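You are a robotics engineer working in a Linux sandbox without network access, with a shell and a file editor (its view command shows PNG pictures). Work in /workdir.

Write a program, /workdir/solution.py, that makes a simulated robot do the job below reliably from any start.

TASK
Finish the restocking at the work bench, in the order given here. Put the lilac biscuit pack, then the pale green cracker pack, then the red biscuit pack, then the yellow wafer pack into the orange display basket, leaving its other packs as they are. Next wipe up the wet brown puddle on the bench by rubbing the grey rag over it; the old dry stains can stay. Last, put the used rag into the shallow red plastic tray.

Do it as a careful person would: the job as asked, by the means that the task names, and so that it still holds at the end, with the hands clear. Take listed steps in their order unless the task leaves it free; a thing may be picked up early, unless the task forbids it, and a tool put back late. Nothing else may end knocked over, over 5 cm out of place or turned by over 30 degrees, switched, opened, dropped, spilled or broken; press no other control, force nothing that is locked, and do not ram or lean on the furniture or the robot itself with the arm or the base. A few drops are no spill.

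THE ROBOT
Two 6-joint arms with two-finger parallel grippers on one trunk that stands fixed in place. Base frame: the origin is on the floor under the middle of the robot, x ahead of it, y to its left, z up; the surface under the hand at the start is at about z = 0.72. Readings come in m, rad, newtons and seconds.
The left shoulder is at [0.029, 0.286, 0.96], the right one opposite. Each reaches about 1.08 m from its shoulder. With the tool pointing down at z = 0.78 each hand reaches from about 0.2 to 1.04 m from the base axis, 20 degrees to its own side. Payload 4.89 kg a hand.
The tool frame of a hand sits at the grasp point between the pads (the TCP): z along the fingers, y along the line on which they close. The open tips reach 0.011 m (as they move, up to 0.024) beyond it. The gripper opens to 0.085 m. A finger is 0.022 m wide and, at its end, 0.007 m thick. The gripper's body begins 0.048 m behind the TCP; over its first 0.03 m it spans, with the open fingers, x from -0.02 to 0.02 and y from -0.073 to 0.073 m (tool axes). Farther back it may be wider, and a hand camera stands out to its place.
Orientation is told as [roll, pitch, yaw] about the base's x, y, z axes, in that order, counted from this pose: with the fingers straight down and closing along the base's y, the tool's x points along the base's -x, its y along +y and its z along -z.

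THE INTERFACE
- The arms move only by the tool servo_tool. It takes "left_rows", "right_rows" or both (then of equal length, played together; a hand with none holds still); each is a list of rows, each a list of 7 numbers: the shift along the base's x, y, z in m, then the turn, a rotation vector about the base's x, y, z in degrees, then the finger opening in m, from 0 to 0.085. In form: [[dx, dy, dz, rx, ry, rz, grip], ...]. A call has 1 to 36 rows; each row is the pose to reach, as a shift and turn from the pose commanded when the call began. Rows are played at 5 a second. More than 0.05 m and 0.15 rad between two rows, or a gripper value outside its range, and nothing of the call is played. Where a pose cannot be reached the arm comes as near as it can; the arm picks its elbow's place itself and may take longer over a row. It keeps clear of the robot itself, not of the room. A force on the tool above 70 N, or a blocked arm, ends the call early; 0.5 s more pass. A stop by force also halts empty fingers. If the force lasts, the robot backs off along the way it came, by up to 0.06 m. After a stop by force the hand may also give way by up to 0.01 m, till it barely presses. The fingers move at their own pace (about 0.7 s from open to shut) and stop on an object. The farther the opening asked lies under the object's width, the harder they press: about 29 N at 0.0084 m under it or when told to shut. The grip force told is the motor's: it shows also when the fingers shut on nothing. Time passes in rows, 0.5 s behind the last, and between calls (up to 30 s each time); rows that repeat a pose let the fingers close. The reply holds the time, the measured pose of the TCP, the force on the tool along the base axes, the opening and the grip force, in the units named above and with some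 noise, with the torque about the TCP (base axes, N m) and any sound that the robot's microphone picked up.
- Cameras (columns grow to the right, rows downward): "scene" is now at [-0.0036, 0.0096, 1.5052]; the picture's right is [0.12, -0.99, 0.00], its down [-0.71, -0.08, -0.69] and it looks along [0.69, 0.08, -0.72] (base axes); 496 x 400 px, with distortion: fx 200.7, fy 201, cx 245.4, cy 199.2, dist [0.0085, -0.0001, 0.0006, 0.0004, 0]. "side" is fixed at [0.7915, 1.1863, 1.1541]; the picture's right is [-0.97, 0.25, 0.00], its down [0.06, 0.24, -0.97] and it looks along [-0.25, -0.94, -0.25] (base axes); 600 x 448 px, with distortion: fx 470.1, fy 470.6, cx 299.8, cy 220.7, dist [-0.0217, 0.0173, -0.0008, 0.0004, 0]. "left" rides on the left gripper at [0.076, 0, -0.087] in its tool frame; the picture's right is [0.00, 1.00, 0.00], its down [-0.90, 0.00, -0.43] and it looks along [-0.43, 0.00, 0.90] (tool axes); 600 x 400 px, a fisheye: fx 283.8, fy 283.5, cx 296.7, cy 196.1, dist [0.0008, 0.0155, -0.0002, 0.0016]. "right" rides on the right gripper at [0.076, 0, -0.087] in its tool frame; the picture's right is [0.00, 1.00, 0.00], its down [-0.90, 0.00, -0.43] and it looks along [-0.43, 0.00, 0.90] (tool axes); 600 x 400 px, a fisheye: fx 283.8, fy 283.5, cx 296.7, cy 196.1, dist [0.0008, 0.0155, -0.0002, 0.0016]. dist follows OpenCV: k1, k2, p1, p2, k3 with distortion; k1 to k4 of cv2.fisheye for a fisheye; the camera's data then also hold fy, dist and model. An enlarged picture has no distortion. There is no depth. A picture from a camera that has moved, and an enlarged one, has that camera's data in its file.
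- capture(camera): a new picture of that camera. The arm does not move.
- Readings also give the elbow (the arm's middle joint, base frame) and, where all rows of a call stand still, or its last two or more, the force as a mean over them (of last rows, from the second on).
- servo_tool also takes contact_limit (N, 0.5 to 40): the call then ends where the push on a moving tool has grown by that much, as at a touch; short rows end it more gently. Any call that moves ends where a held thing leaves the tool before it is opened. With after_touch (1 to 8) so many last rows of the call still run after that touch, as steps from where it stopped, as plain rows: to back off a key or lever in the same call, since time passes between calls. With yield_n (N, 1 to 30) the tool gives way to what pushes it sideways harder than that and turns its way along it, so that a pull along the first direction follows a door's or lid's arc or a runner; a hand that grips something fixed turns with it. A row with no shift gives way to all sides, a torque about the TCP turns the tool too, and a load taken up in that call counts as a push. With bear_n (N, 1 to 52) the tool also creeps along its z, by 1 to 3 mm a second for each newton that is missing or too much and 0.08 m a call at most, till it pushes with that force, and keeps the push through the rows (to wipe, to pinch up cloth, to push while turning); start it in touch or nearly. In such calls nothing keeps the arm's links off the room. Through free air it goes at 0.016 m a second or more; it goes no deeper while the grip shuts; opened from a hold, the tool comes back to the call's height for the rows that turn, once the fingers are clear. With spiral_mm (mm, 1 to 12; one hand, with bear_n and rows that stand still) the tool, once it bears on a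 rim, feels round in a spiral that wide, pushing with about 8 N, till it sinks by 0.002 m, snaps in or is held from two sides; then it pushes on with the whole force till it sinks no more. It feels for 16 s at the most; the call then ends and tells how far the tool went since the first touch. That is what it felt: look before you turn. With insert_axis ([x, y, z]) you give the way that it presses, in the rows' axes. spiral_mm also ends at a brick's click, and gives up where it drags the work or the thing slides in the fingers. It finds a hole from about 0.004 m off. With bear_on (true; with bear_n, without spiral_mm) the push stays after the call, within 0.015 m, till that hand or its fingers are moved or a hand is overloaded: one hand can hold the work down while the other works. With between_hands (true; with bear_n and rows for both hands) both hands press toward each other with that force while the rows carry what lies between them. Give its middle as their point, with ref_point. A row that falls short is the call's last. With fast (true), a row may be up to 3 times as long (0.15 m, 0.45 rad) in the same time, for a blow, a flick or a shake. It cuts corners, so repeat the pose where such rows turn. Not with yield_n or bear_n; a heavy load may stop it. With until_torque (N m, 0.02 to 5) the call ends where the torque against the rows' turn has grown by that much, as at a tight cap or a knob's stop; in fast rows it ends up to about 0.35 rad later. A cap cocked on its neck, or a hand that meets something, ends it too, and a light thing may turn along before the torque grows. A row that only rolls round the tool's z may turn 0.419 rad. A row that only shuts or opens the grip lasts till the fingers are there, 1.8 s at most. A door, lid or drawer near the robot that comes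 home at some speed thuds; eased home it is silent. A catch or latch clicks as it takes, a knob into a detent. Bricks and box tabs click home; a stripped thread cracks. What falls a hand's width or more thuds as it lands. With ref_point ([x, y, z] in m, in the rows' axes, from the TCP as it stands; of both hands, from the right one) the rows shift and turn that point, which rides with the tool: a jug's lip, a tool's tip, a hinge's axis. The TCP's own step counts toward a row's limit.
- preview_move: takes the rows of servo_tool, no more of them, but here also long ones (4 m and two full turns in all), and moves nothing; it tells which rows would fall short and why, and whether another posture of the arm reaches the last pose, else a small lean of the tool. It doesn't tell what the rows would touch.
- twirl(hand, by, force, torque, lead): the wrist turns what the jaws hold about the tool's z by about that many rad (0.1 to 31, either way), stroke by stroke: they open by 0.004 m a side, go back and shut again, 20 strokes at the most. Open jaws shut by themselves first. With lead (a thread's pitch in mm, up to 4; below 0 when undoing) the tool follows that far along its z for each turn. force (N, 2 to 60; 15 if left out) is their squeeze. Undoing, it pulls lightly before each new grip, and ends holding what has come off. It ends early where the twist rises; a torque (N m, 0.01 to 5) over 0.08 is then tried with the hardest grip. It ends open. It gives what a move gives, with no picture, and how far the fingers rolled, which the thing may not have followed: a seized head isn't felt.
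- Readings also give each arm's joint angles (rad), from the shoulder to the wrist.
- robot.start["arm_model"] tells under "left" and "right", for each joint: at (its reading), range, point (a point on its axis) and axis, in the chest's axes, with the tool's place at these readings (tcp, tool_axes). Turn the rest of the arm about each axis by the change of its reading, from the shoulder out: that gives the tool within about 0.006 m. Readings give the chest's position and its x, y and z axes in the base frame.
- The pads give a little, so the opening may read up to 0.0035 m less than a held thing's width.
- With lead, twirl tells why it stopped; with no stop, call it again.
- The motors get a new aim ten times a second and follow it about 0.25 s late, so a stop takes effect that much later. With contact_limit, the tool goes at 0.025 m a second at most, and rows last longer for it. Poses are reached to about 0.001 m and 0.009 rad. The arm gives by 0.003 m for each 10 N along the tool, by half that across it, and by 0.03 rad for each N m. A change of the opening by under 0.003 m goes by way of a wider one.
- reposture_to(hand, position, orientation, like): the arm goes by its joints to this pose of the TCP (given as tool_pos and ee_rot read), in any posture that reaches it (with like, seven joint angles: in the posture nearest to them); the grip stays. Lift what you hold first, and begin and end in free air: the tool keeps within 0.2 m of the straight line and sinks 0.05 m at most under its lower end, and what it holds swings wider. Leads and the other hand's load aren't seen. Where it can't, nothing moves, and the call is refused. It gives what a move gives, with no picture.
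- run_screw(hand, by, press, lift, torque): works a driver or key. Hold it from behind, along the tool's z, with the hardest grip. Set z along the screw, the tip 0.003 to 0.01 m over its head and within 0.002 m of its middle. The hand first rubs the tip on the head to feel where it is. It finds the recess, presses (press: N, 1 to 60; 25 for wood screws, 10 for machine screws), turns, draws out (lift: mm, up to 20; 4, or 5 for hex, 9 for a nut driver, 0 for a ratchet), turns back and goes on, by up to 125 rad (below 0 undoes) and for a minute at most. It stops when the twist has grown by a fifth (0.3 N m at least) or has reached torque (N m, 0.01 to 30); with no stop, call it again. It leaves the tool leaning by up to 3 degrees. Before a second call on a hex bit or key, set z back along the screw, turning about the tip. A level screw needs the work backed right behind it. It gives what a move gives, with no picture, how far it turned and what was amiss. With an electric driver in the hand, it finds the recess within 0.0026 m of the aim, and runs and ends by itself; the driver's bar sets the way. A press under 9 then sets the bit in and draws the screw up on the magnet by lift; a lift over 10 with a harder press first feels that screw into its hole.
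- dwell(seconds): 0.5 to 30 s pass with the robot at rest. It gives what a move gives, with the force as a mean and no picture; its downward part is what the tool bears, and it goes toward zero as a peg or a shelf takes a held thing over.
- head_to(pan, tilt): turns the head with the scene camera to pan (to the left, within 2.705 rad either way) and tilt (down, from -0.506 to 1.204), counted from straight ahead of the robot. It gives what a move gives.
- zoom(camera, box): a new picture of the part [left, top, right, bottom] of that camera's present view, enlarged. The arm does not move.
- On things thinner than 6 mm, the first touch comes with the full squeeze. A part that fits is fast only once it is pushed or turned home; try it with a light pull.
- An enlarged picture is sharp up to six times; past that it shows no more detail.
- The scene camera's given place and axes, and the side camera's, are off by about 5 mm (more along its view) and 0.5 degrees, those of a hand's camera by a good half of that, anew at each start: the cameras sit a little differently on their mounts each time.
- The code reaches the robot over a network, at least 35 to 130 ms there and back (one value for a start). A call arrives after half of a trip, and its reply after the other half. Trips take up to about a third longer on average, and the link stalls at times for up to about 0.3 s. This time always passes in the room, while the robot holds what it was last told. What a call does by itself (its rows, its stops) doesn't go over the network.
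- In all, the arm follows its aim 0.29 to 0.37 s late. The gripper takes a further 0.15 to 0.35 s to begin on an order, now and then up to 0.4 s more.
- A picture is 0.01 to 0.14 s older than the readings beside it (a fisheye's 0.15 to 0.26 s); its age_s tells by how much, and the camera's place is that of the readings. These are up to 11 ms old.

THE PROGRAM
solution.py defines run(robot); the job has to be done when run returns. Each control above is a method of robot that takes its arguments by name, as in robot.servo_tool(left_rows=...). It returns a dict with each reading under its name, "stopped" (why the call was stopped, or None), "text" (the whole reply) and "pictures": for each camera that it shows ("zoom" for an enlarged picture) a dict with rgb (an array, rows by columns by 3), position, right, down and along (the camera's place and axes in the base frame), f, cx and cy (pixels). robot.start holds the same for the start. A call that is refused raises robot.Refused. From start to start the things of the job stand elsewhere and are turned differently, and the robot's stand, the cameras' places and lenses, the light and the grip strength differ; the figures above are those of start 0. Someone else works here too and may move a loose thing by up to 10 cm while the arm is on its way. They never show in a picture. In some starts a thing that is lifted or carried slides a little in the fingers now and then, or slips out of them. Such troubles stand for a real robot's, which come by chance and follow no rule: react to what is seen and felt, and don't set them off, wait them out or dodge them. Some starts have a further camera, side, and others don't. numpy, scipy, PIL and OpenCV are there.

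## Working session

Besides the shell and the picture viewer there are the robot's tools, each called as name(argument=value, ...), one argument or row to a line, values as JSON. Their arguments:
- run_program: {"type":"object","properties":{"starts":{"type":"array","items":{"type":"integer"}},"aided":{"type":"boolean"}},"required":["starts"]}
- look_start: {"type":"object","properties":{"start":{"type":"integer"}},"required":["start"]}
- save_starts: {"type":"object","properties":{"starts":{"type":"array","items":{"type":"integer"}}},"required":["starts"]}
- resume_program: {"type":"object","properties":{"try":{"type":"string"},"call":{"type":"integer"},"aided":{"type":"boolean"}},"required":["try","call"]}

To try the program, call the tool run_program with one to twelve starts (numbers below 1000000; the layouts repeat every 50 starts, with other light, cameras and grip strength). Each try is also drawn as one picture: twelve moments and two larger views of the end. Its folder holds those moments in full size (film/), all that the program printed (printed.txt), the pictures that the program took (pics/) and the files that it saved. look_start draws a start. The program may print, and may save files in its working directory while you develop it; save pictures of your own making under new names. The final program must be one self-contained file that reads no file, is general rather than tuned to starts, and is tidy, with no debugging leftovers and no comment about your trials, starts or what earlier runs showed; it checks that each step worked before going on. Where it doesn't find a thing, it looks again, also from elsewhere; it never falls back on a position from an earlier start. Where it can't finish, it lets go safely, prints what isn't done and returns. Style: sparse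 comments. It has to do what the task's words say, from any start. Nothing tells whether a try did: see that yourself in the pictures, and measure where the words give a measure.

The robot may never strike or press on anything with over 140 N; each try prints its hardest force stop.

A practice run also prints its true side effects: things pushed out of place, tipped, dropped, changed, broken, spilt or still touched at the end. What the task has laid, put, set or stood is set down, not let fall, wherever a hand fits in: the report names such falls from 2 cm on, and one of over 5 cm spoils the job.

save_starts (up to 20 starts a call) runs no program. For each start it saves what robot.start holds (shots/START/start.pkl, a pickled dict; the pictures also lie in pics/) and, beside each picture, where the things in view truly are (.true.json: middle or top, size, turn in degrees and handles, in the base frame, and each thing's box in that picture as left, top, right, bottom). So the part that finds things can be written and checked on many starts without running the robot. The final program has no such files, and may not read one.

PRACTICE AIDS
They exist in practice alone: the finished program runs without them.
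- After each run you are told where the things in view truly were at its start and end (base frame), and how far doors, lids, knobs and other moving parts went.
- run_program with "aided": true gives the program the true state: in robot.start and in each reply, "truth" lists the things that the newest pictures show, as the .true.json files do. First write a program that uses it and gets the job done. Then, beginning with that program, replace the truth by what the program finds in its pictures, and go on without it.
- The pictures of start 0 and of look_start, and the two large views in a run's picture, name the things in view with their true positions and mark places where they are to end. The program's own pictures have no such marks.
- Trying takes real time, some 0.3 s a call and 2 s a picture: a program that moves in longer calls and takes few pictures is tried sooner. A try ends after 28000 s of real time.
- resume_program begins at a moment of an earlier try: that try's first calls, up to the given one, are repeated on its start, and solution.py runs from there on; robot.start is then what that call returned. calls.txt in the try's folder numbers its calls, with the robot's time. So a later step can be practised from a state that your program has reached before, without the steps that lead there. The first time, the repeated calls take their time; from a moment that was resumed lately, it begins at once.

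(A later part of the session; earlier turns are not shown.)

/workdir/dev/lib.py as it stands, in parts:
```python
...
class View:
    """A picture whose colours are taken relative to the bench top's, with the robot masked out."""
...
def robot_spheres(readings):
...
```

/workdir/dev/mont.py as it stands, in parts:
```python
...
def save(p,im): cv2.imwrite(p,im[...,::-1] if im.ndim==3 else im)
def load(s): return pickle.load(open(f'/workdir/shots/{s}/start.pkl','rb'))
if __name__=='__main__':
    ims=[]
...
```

View /workdir/runs/008_start0/film.png

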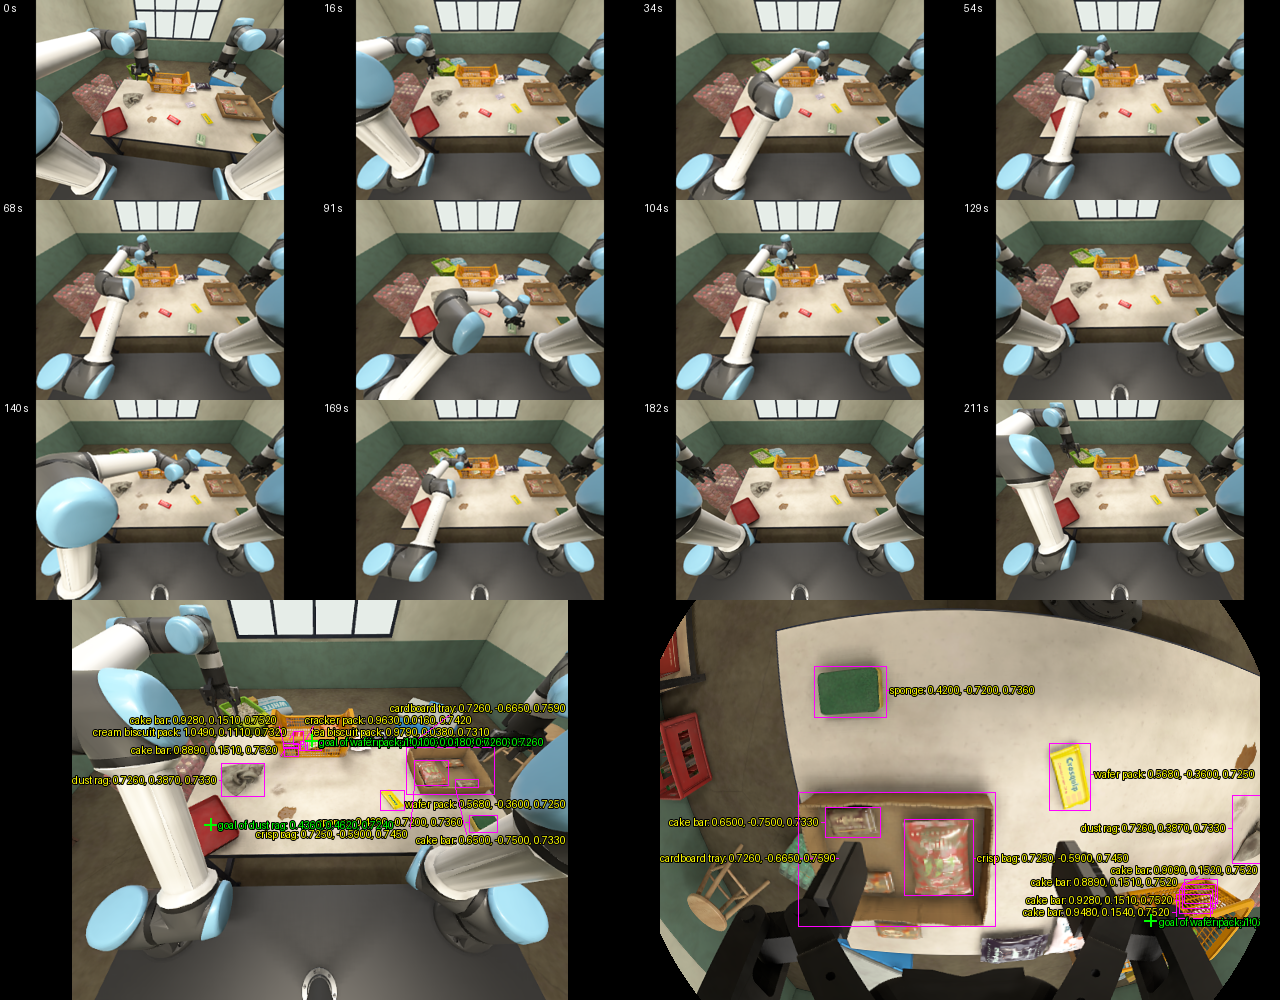

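```bash
cd /workdir/dev; cat mont.py; cat > vw.py <<'E'
import sys,pickle,numpy as np,cv2
from lib import *
from PIL import Image
def views(run):
    out=[]
    for p,r,c in pickle.load(open(f'/workdir/runs/{run}/views.pkl','rb')): out.append((p,r,c))
    return out
def mk(v):
    p,r,c=v; return View(dict(p),robot_spheres(r))
def sheet(ims,names,path,cols=3,w=600):
    o=[]
    for im,n in zip(ims,names):
        im=np.ascontiguousarray(im); h=int(w*2/3)
        s=min(w/im.shape[1],h/im.shape[0]); im=cv2.resize(im,None,fx=s,fy=s,interpolation=cv2.INTER_AREA if s<1 else cv2.INTER_CUBIC)
        t=np.zeros((h,w,3),np.uint8); t[:im.shape[0],:im.shape[1]]=im[:h,:w]
        cv2.putText(t,str(n),(5,20),0,0.6,(255,0,255),2); o.append(t)
    while len(o)%cols: o.append(o[0]*0)
    Image.fromarray(np.vstack([np.hstack(o[i:i+cols]) for i in range(0,len(o),cols)])).save(path)
if __name__=='__main__':
    V=views(sys.argv[1]); ns=[int(a) for a in sys.argv[2:]] or range(len(V))
    sheet([V[n][0]['rgb'] for n in ns],ns,'/tmp/v.png',cols=min(len(ns),3 if len(ns)<10 else 5),w=600 if len(ns)<10 else 380)
E
python3 vw.py 008_start0 5 8 12 13 15 18 19 21 24; cat ../runs/008_start1/log.txt | grep -v mount_err| cut -c1-200 | awk '$1>230'
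```

```text
import pickle, numpy as np, cv2, sys
def tile(ims, n):
    h=max(i.shape[0] for i in ims); w=max(i.shape[1] for i in ims)
    rows=(len(ims)+n-1)//n
    out=np.zeros((rows*h,n*w,3),np.uint8)
    for k,i in enumerate(ims):
        if i.ndim==2: i=np.dstack([i]*3)
        out[(k//n)*h:(k//n)*h+i.shape[0],(k%n)*w:(k%n)*w+i.shape[1]]=i
    return out
def save(p,im): cv2.imwrite(p,im[...,::-1] if im.ndim==3 else im)
def load(s): return pickle.load(open(f'/workdir/shots/{s}/start.pkl','rb'))
if __name__=='__main__':
    ims=[]
    for s in map(int,sys.argv[1:]):
        d=load(s)
        for c in ('scene','left','right'):
            im=d['pictures'][c]['rgb'].copy()
            cv2.putText(im,f'{s} {c}',(5,20),0,0.6,(255,255,0),2)
            ims.append(im)
    save('/tmp/m.png',tile(ims,3))
 233.1   play left 17  [0.473 -0.388 0.963] [0.004 -0.244 -0.174] err1 F [-0.2, 0.7, 0.1] w 0.0851 0.1
 235.7   play left 9  [0.495 -0.427 0.799] [-0.005 -0.244 -0.182] err2 F [1.1, -0.4, -1.3] w 0.0851 0.0
 235.7 reaches (.,left,[0.493 -0.428 0.744],[0.000 -0.246 -0.176]) -> True
 235.7 find_rectangle (V27,yellow,0.4500,.) -> [0.504 -0.436 2.964]
 238.1   play left 5  [0.497 -0.435 0.764] [-0.004 -0.253 -0.173] err2 F [0.4, 0.0, -0.1] w 0.077 0.0
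 239.9   play left 5 {'contact_limit': 4} [0.499 -0.435 0.743] [-0.004 -0.253 -0.173] err1 F [-0.6, -0.7, 0.5] w 0.077 0.0
 239.9 find_rectangle (V28,yellow,0.4500,.) -> None
 242.4   play left 6  [0.499 -0.433 0.799] [-0.005 -0.255 -0.173] err2 F [-0.3, 0.6, 0.0] w 0.077 0.0
 242.4 pick (.,left,yellow,(-0.2463,-0.0001)) -> None
 243.3   play left 8  [0.499 -0.433 0.799] [-0.005 -0.255 -0.173] err145 F [0.8, 0.2, 0.4] w 0.077 0.1
 247.4   play left 17  [0.484 0.067 0.932] [-0.004 -0.131 -0.093] err1 F [0.3, 0.4, -0.5] w 0.077 0.0
 251.6   play left 17  [0.471 0.560 1.070] [0.003 0.005 0.000] err1 F [-0.2, 0.7, 0.8] w 0.077 0.0
 252.7 find_rectangle (V29,yellow,0.5500,.) -> [0.512 -0.443 2.963]
 252.7 locate (.,yellow) -> True
 252.7 plan (.,left,yellow) -> Plan(left lean-22 sh-0 spot[0.106 -0.055 -1.571] rpy[0.002 -0.391 0.029] place[0.950 0.076 0.772] clr22 sc10)
 252.7 plan (.,right,yellow) -> Plan(right lean-7 sh-0 spot[0.023 0.008 -1.882] rpy[-0.051 -0.128 -0.274] place[0.895 -0.006 0.763] clr20 sc10)
 258.5   play right 9  [0.509 -0.443 0.964] [0.002 -0.126 -0.173] err1 F [0.0, 0.1, 0.0] w 0.0849 0.1
 261.1   play right 9  [0.510 -0.443 0.798] [0.002 -0.124 -0.182] err1 F [-0.3, 0.6, -0.1] w 0.0849 0.1
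 261.1 reaches (.,right,[0.510 -0.442 0.743],[0.000 -0.126 -0.179]) -> True
 261.1 find_rectangle (V30,yellow,0.4500,.) -> [0.502 -0.436 2.964]
 263.6   play right 5  [0.501 -0.435 0.763] [-0.005 -0.126 -0.182] err1 F [0.3, 0.7, -0.3] w 0.0772 0.1
 265.3   play right 5 {'contact_limit': 4} [0.499 -0.436 0.742] [-0.007 -0.126 -0.181] err1 F [0.2, -0.4, 0.6] w 0.0772 0.0
 265.3 find_rectangle (V31,yellow,0.4500,.) -> [0.503 -0.436 2.958]
 268.1   play right 2  [0.499 -0.436 0.743] [-0.005 -0.127 -0.181] err0 F [-1.1, -0.8, 0.4] w 0.0549 37.6
 268.1 grip (.,right,0) -> 0.0549
 268.1 pick (.,right,yellow,(-0.1257,-0.0001)) -> (-0.1257,-0.0017)
 270.2   play right 7  [0.500 -0.436 0.762] [-0.007 -0.128 -0.181] err1 F [0.3, 0.3, -1.0] w 0.0549 36.8
 272.8   play right 9  [0.499 -0.436 0.944] [-0.005 -0.126 -0.182] err1 F [0.6, -0.5, -0.6] w 0.0549 37.0
 277.1   play right 18  [0.863 -0.021 0.948] [-0.049 -0.127 -0.267] err1 F [0.1, 0.1, -0.6] w 0.0549 37.1
 277.1 refine_basket (V32,[0.906 -0.031 1.601]) -> ([0.910 -0.036 1.558],0.6523)
 277.1 find_basket ((V32)) -> [0.943 -0.253 6.278]
 277.1 refine_basket (V32,[0.906 -0.031 4.743]) -> ([0.881 -0.037 4.675],0.4333)
 277.1 refine_basket (V32,[0.943 -0.253 6.278]) -> ([0.949 -0.250 6.305],0.5005)
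 277.1 grip_in_hand (V32,yellow,(-0.1257,-0.0017),[0.863 -0.021 0.948],[-0.049 -0.127 -0.267]) -> (-0.1257,-0.0023)
 277.1 plan (.,right,yellow,(-0.1257,-0.0023)) -> Plan(right lean-7 sh-2 spot[0.030 0.019 -1.716] rpy[-0.012 -0.119 -0.156] place[0.887 -0.005 0.762] clr20 sc11)
 281.3   play right 6  [0.861 -0.019 0.947] [-0.010 -0.119 -0.159] err1 F [-0.6, -0.5, 0.0] w 0.0549 36.9
 289.9   play right 36 {'contact_limit': 2.5} [0.885 -0.005 0.761] [-0.011 -0.120 -0.159] err7 F [1.0, 0.7, 1.0] w 0.0549 37.5 stopped in row 36 (right hand): the force on the tool changed by as much 
 289.9 lower (.,right,Plan(right lean-7 sh-2 spot[0.030 0.019 -1.716] rpy[-0.012 -0.119 -0.156] place[0.887 -0.005 0.762] clr20 sc11)) -> True
 291.4   play right 2  [0.885 -0.005 0.761] [-0.011 -0.120 -0.159] err0 F [-0.3, 0.7, -1.0] w 0.0621 0.0
 291.4 grip (.,right,0.0620) -> 0.0621
 294.5   play right 12  [0.863 -0.018 0.947] [-0.011 -0.120 -0.159] err2 F [0.0, -0.3, -0.5] w 0.0621 0.1
 294.5 refine_basket (V33,[0.910 -0.036 1.558]) -> ([0.905 -0.030 1.603],0.7956)
 294.5 find_in_basket (V33,yellow,[0.905 -0.030 1.603],0.7480) -> [0.026 0.028 1.418]
 294.5 lay (.,yellow,Plan(right lean-7 sh-0 spot[0.023 0.008 -1.882] rpy[-0.051 -0.128 -0.274] place[0.895 -0.006 0.763] clr20 sc10),(-0.1257,-0.0017)) -> True
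 299.9   play right 22  [0.470 -0.560 1.071] [-0.002 -0.002 -0.004] err1 F [-0.4, 0.1, 0.0] w 0.0621 0.0
 303.9   play left 16  [0.396 0.091 1.004] [0.000 0.150 0.002] err1 F [-0.3, -1.2, 0.6] w 0.077 0.0
 303.9 find_puddle (V34) -> arr(604, 2)
 308.1   play left 16  [0.469 0.561 1.070] [0.000 0.003 -0.002] err2 F [0.0, 0.5, 0.3] w 0.077 0.0
 312.6   play left 11  [0.591 0.340 1.004] [0.005 0.145 0.000] err1 F [-0.9, -0.1, 0.3] w 0.077 0.0
 312.6 find_rag (V36,[0.311 0.315 2.147]) -> (arr(5053, 2),[0.614 0.338 2.564])
 315.3   play left 8  [0.615 0.339 0.860] [-0.003 0.004 -0.002] err2 F [-0.5, 0.0, -0.6] w 0.0852 0.1
 315.3 find_rag (V37,[0.311 0.315 2.147]) -> (arr(4792, 2),[0.613 0.338 2.682])
 317.7   play left 6  [0.615 0.338 0.790] [-0.003 0.004 -0.002] err1 F [-0.5, 0.2, 0.3] w 0.0852 0.1
 320.7   play left 11 {'contact_limit': 6} [0.615 0.337 0.746] [-0.007 0.002 -0.002] err1 F [-0.2, 0.5, 3.9] w 0.0856 0.5
 324.6   play left 7  [0.616 0.337 0.757] [-0.014 -0.003 -0.002] err6 F [1.7, -5.0, 15.8] w 0.0184 31.9
 324.6 take_rag (.,left) -> None
 327.4   play left 10  [0.613 0.338 0.957] [-0.005 0.002 -0.002] err8 F [-0.1, 0.1, -1.0] w 0.0178 30.0
 328.9 find_rectangle (V38,red,0.5500) -> None
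 332.4   play left 12  [0.469 0.074 0.963] [0.002 0.003 0.580] err1 F [0.3, 0.4, 0.3] w 0.0162 25.5
 335.6   play left 12  [0.470 0.074 0.787] [0.000 0.002 0.581] err2 F [0.2, 0.2, -0.3] w 0.0162 25.9
 337.7   play left 11 {'contact_limit': 5} [0.469 0.074 0.766] [-0.002 0.004 0.581] err26 F [-1.3, -1.2, 4.1] w 0.0162 25.9 stopped in row 7 (left hand): the force on the tool changed by as much as wa
 345.4   play left 35 {'bear_n': 8} [0.371 0.092 0.762] [-0.004 -0.002 0.583] err4 F [1.5, 3.1, 7.9] w 0.0162 25.1
 353.1   play left 35 {'bear_n': 8} [0.373 0.084 0.761] [-0.004 0.005 0.583] err2 F [-1.2, -1.8, 8.8] w 0.0162 25.7
 360.7   play left 34 {'bear_n': 8} [0.469 0.074 0.762] [-0.004 0.005 0.581] err0 F [-2.8, -0.7, 9.0] w 0.0162 25.7
 363.6   play left 11  [0.469 0.075 0.961] [0.002 0.004 0.583] err4 F [-0.1, 0.7, -1.1] w 0.0162 26.0
 366.6   play left 11  [0.474 0.342 0.964] [0.002 -0.002 0.578] err1 F [-0.5, 0.0, -0.1] w 0.0162 25.8
 366.6 rub (.,left,arr(604, 2)) -> None
 368.1 wipe (.) -> None
 373.0   play left 16  [0.312 0.314 0.965] [0.000 0.000 -0.988] err2 F [0.6, 0.3, -0.5] w 0.0136 37.4
 373.0 find_rectangle (V40,red,0.4500) -> None
 374.9 find_rectangle (V41,red,0.5500) -> [0.319 0.315 2.128]
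 377.1   play left 5  [0.318 0.315 0.963] [0.002 0.000 -1.016] err1 F [-1.1, 0.2, -0.7] w 0.0136 37.6
 377.1 find_rectangle (V42,red,0.4500) -> None
 378.5 find_rectangle (V43,red,0.5500) -> [0.319 0.315 2.125]
 380.7   play left 5  [0.318 0.316 0.965] [-0.003 -0.003 -1.016] err1 F [0.2, -0.3, -0.4] w 0.0136 37.8
 380.7 find_rectangle (V44,red,0.4500) -> None
 382.1 find_rectangle (V45,red,0.5500) -> [0.318 0.315 2.126]
 384.3   play left 5  [0.319 0.315 0.964] [-0.003 0.005 -1.017] err1 F [0.7, 1.3, 0.0] w 0.0136 37.6
 384.3 find_rectangle (V46,red,0.4500) -> None
 384.3 lay_rag (.,left,[0.000 0.000]) RAISED Unfinished('the tray was not found')
 384.3 stow_rag (.) RAISED Unfinished('the tray was not found')
 384.3 let_go (.) -> None
 384.3 cpu 28.696085726 todo ['put the rag into the tray']
```

View /tmp/v.png

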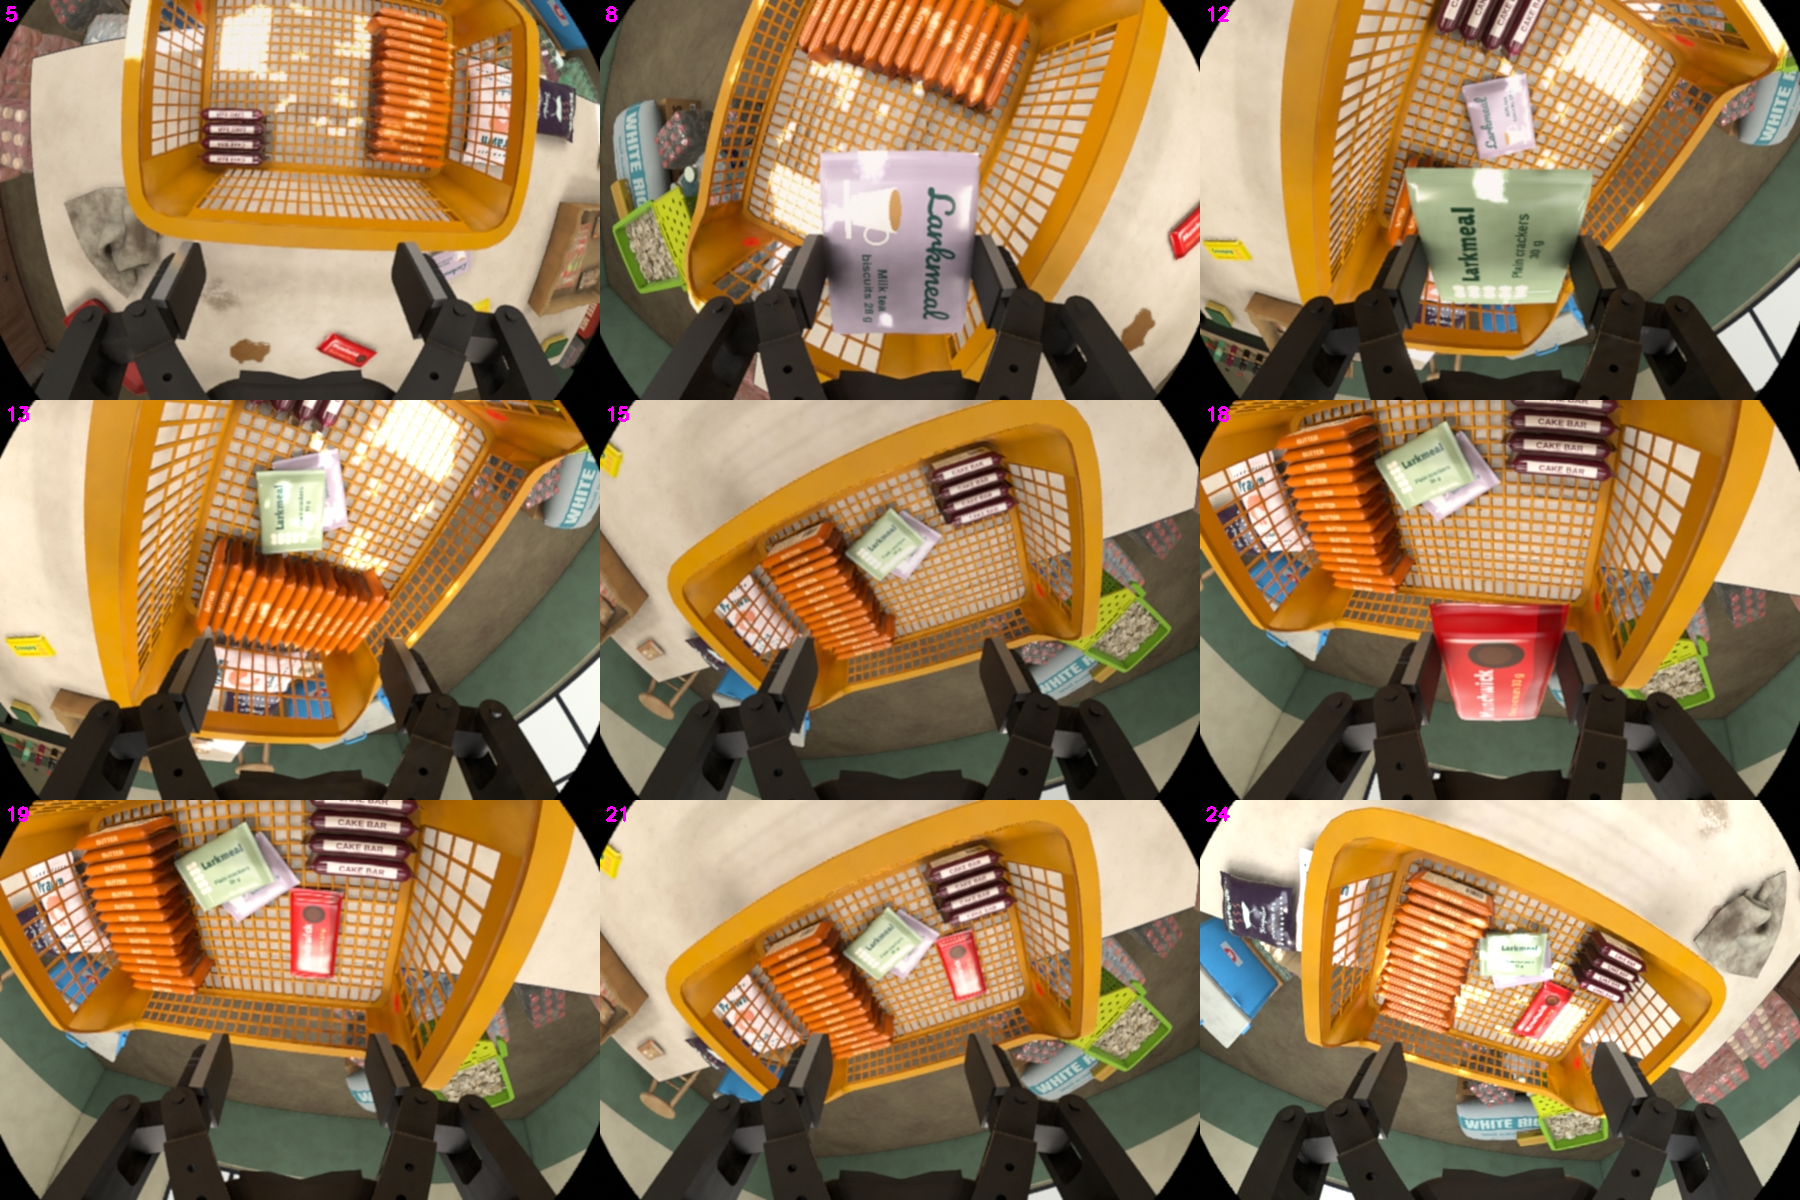

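```bash
cd /workdir/dev; python3 vw.py 008_start1 28 33 35 37 38 39 40 41 32; cat ../runs/008_start1/log.txt | grep -v 'mount_err\|  play\|grip (\|reaches'| cut -c1-170 | awk '$1<230'; grep -n "243" ../runs/008_start1/calls.txt | cut -c1-400; ls ../runs/008_start1
```

```text
   9.2 find_basket ((V0,V1,V3,V4)) -> [0.905 -0.036 1.545]
  19.9 refine_basket (V5,[0.905 -0.036 1.545]) -> ([0.911 -0.032 1.562],0.8839)
  19.9 find_rectangle (V0,lilac,0.7500,.) -> [0.637 -0.041 1.958]
  19.9 find_rectangle (V0,green,0.7500,.) -> [0.298 -0.103 2.305]
  19.9 find_rectangle (V0,red,0.7500,.) -> [0.450 -0.252 0.196]
  19.9 find_rectangle (V0,yellow,0.7500,.) -> [0.498 -0.429 2.966]
  19.9 find_rectangle (V0,red,0.7000) -> [0.311 0.315 2.147]
  19.9 find_puddle (V0) -> arr(609, 2)
  19.9 find_rag (V0) -> (arr(2571, 2),[0.592 0.341 2.412])
  19.9 survey (.) -> None
  19.9 plan (.,left,lilac) -> Plan(left lean17 sh21 spot[0.082 -0.065 1.564] rpy[-0.002 0.293 3.125] place[0.951 0.050 0.747] clr22 sc13)
  19.9 plan (.,right,lilac) -> Plan(right lean-19 sh-20 spot[0.059 -0.058 -1.356] rpy[0.000 -0.327 0.206] place[0.945 0.021 0.747] clr22 sc13)
  38.5 find_rectangle (V6,lilac,0.4500,.) -> [0.640 -0.043 1.958]
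  42.3 find_rectangle (V7,lilac,0.4500,.) -> [0.640 -0.044 1.964]
  45.1 pick (.,left,lilac,(0.2928,0.0210)) -> (0.2928,0.0215)
  60.4 refine_basket (V8,[0.911 -0.032 1.562]) -> ([0.911 -0.054 1.574],0.7568)
  60.4 grip_in_hand (V8,lilac,(0.2928,0.0215),[0.940 0.054 0.946],[0.005 0.288 3.122]) -> (0.2928,0.0213)
  60.4 plan (.,left,lilac,(0.2928,0.0213)) -> Plan(left lean17 sh21 spot[0.088 -0.065 1.570] rpy[0.001 0.292 -3.139] place[0.950 0.035 0.747] clr22 sc20)
  72.0 lower (.,left,Plan(left lean17 sh21 spot[0.088 -0.065 1.570] rpy[0.001 0.292 -3.139] place[0.950 0.035 0.747] clr22 sc20)) -> True
  76.9 refine_basket (V9,[0.911 -0.054 1.574]) -> ([0.911 -0.055 1.573],0.7377)
  76.9 find_in_basket (V9,lilac,[0.911 -0.055 1.573],0.7370) -> [0.089 -0.063 1.571]
  76.9 lay (.,lilac,Plan(left lean17 sh21 spot[0.082 -0.065 1.564] rpy[-0.002 0.293 3.125] place[0.951 0.050 0.747] clr22 sc13),(0.2928,0.0215)) -> True
  76.9 plan (.,left,green) -> Plan(left lean-9 sh-0 spot[0.103 -0.047 -1.005] rpy[-0.161 -0.159 0.594] place[0.954 0.050 0.757] clr22 sc15)
  76.9 plan (.,right,green) -> Plan(right lean-4 sh0 spot[0.028 0.020 0.148] rpy[0.001 -0.075 1.721] place[0.891 -0.027 0.745] clr21 sc15)
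  89.7 find_rectangle (V10,green,0.4500,.) -> [0.296 -0.105 2.308]
  93.7 find_rectangle (V11,green,0.4500,.) -> [0.297 -0.106 2.314]
  96.4 pick (.,left,green,(-0.1599,-0.0001)) -> (-0.1599,-0.0015)
 106.0 refine_basket (V12,[0.911 -0.055 1.573]) -> ([0.908 -0.031 1.555],0.7939)
 106.0 grip_in_hand (V12,green,(-0.1599,-0.0015),[0.928 0.061 0.950],[-0.162 -0.169 0.595]) -> (-0.1599,0.0026)
 106.0 plan (.,left,green,(-0.1599,0.0026)) -> Plan(left lean-9 sh3 spot[0.101 -0.044 -1.457] rpy[-0.058 -0.165 0.107] place[0.953 0.070 0.757] clr22 sc16)
 118.0 lower (.,left,Plan(left lean-9 sh3 spot[0.101 -0.044 -1.457] rpy[-0.058 -0.165 0.107] place[0.953 0.070 0.757] clr22 sc16)) -> True
 122.6 refine_basket (V13,[0.908 -0.031 1.555]) -> ([0.908 -0.031 1.562],0.7243)
 122.6 find_in_basket (V13,green,[0.908 -0.031 1.562],0.7480) -> None
 122.6 lay (.,green,Plan(left lean-9 sh-0 spot[0.103 -0.047 -1.005] rpy[-0.161 -0.159 0.594] place[0.954 0.050 0.757] clr22 sc15),(-0.1599,-0.0015)) -> False
 129.1 find_rectangle (V14,green,0.5500,.) -> None
 134.4 refine_basket (V15,[0.908 -0.031 1.562]) -> ([0.908 -0.033 1.563],0.8839)
 134.4 find_in_basket (V15,green,[0.908 -0.033 1.563],0.7480) -> None
 142.9 find_rectangle (V16,green,0.4000,.) -> None
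 149.3 find_rectangle (V17,green,0.4000,.) -> None
 157.7 refine_basket (V18,[0.908 -0.033 1.563]) -> ([0.911 -0.031 1.570],0.8452)
 157.7 find_in_basket (V18,green,[0.911 -0.031 1.570],0.7480) -> None
 161.7 find_rectangle (V19,green,0.4000,.) -> None
 168.6 find_rectangle (V20,green,0.4000,.) -> None
 172.5 find_rectangle (V21,green,0.4000,.) -> None
 177.4 find_rectangle (V22,green,0.4000,.) -> None
 177.4 locate (.,green) -> False
 177.4 plan (.,left,red) -> Plan(left lean-12 sh0 spot[0.106 -0.054 -1.631] rpy[-0.002 -0.213 -0.061] place[0.961 0.075 0.772] clr22 sc12)
 177.4 plan (.,right,red) -> Plan(right lean-13 sh-0 spot[0.024 0.015 -1.967] rpy[-0.053 -0.227 -0.386] place[0.892 -0.004 0.751] clr17 sc13)
 186.2 find_rectangle (V23,red,0.4500,.) -> [0.451 -0.256 0.194]
 190.2 find_rectangle (V24,red,0.4500,.) -> [0.451 -0.256 0.196]
 192.8 pick (.,right,red,(-0.2212,-0.0003)) -> (-0.2212,-0.0001)
 201.7 refine_basket (V25,[0.911 -0.031 1.570]) -> ([0.907 -0.030 1.601],0.5733)
 201.7 find_basket ((V25)) -> [0.940 -0.278 -0.017]
 201.7 refine_basket (V25,[0.911 -0.031 4.711]) -> ([0.888 -0.036 4.621],0.3132)
 201.7 refine_basket (V25,[0.940 -0.278 -0.017]) -> ([0.945 -0.274 -0.034],0.4109)
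 201.7 grip_in_hand (V25,red,(-0.2212,-0.0001),[0.875 -0.012 0.950],[-0.054 -0.230 -0.386]) -> (-0.2212,-0.0003)
 211.6 lower (.,right,Plan(right lean-13 sh-0 spot[0.024 0.015 -1.967] rpy[-0.053 -0.227 -0.386] place[0.892 -0.004 0.751] clr17 sc13)) -> True
 216.3 refine_basket (V26,[0.907 -0.030 1.601]) -> ([0.906 -0.031 1.601],0.6538)
 216.3 find_basket ((V26)) -> [0.865 -0.275 0.004]
 216.3 refine_basket (V26,[0.907 -0.030 4.743]) -> ([0.888 -0.038 4.626],0.2999)
 216.3 refine_basket (V26,[0.865 -0.275 0.004]) -> ([0.888 -0.274 -0.010],0.5124)
 216.3 find_in_basket (V26,red,[0.906 -0.031 1.601],0.7390) -> [0.024 0.017 1.134]
 216.3 lay (.,red,Plan(right lean-13 sh-0 spot[0.024 0.015 -1.967] rpy[-0.053 -0.227 -0.386] place[0.892 -0.004 0.751] clr17 sc13),(-0.2212,-0.0001)) -> True
 216.3 plan (.,left,yellow) -> Plan(left lean-14 sh-0 spot[0.094 -0.054 -1.642] rpy[-0.001 -0.246 -0.041] place[0.952 0.066 0.772] clr22 sc12)
 216.3 plan (.,right,yellow) -> Plan(right lean-10 sh-0 spot[0.022 0.002 -1.802] rpy[-0.094 -0.174 -0.185] place[0.900 -0.006 0.765] clr22 sc11)
98:98 243.3 s servo_tool
calls.txt
film
film.png
log.txt
pics
printed.txt
scene.pkl
solution.py
views.pkl
```

View /tmp/v.png

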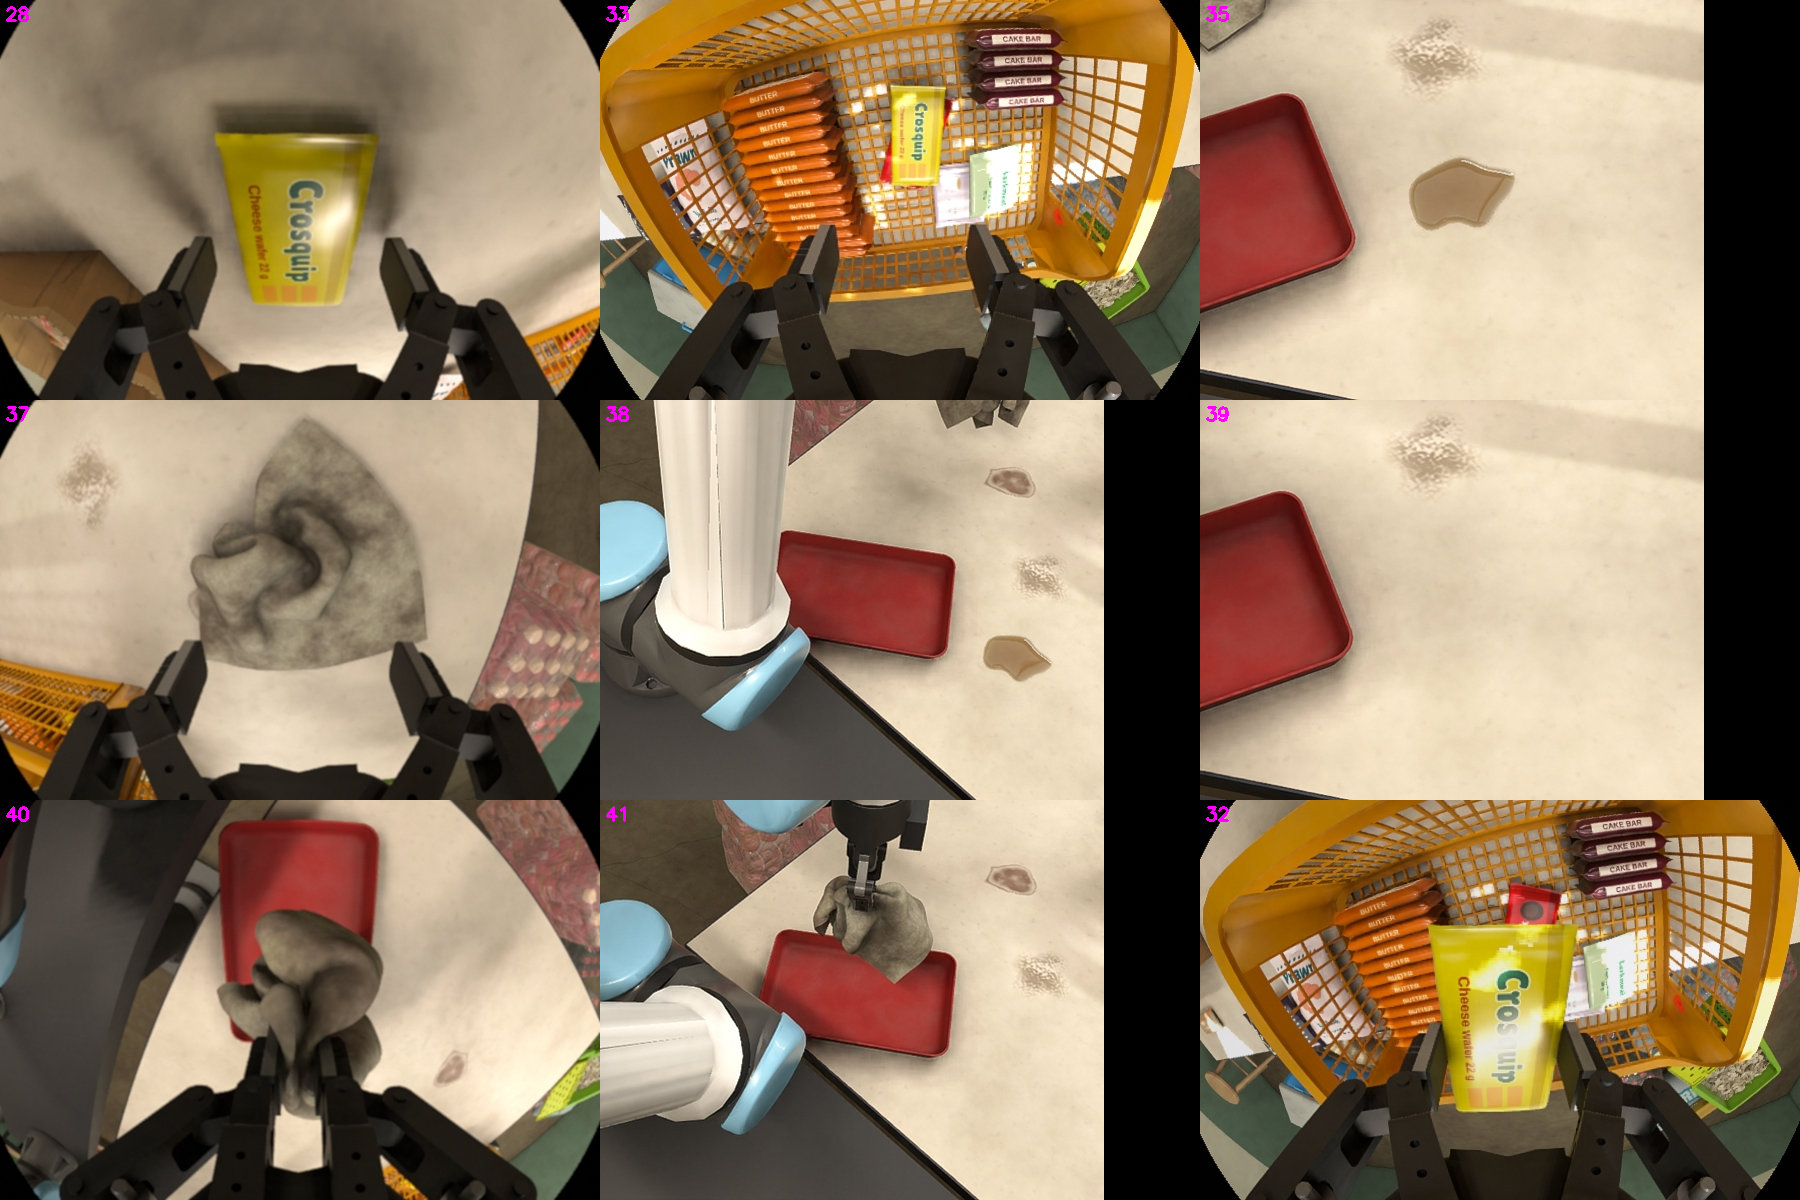

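```bash
cd /workdir/dev; python3 -c "
from vw import *
for run in ('008_start0','008_start1'):
    V=views(run)
    for cam in ('left','right','scene'):
        print(run,cam,end=': ')
        for n,v in enumerate(V):
            if v[2]==cam:
                w=mk(v).white; print('%d:%d/%.2f/%.2f'%(n,w[1],w[0]/w[1],w[2]/w[1]),end=' ')
        print()
"
```

```text
008_start0 left: 0:200/1.09/0.87 5:192/1.09/0.88 6:208/1.09/0.88 7:209/1.08/0.88 8:212/1.09/0.88 9:215/1.09/0.87 10:171/1.09/0.86 11:159/1.09/0.86 12:208/1.09/0.87 13:224/1.08/0.87 15:195/1.09/0.87 16:196/1.09/0.87 17:199/1.09/0.87 18:99/1.59/0.57 19:100/1.53/0.57 21:211/1.09/0.87 22:201/1.08/0.87 25:220/1.09/0.88 
008_start0 right: 1:212/1.05/0.90 3:218/1.05/0.90 23:232/1.05/0.90 24:230/1.06/0.90 
008_start0 scene: 2:212/1.02/0.89 4:212/1.02/0.89 14:216/1.02/0.89 20:219/1.02/0.89 
008_start1 left: 0:185/1.11/0.86 6:180/1.11/0.86 7:182/1.11/0.87 8:174/1.11/0.87 9:185/1.12/0.85 10:174/1.10/0.86 11:191/1.10/0.86 12:209/1.11/0.85 13:188/1.10/0.86 16:192/1.11/0.86 18:191/1.12/0.85 19:194/1.11/0.86 27:179/1.11/0.86 28:176/1.11/0.85 34:189/1.11/0.86 36:182/1.11/0.86 37:186/1.11/0.86 40:213/1.10/0.87 42:204/1.10/0.87 44:206/1.10/0.87 46:213/1.10/0.87 
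008_start1 right: 1:205/1.10/0.86 3:203/1.10/0.86 5:198/1.11/0.85 15:184/1.10/0.85 17:206/1.09/0.86 20:196/1.10/0.86 21:174/1.10/0.86 22:214/1.10/0.86 23:196/1.10/0.86 24:177/1.11/0.87 25:163/1.13/0.85 26:169/1.14/0.84 30:184/1.10/0.86 31:203/1.10/0.86 32:156/1.13/0.85 33:162/1.15/0.84 
008_start1 scene: 2:194/1.10/0.86 4:192/1.10/0.86 14:199/1.10/0.86 29:203/1.10/0.86 35:213/1.09/0.86 38:199/1.10/0.86 39:215/1.08/0.86 41:213/1.09/0.86 43:213/1.09/0.86 45:213/1.09/0.86 
```

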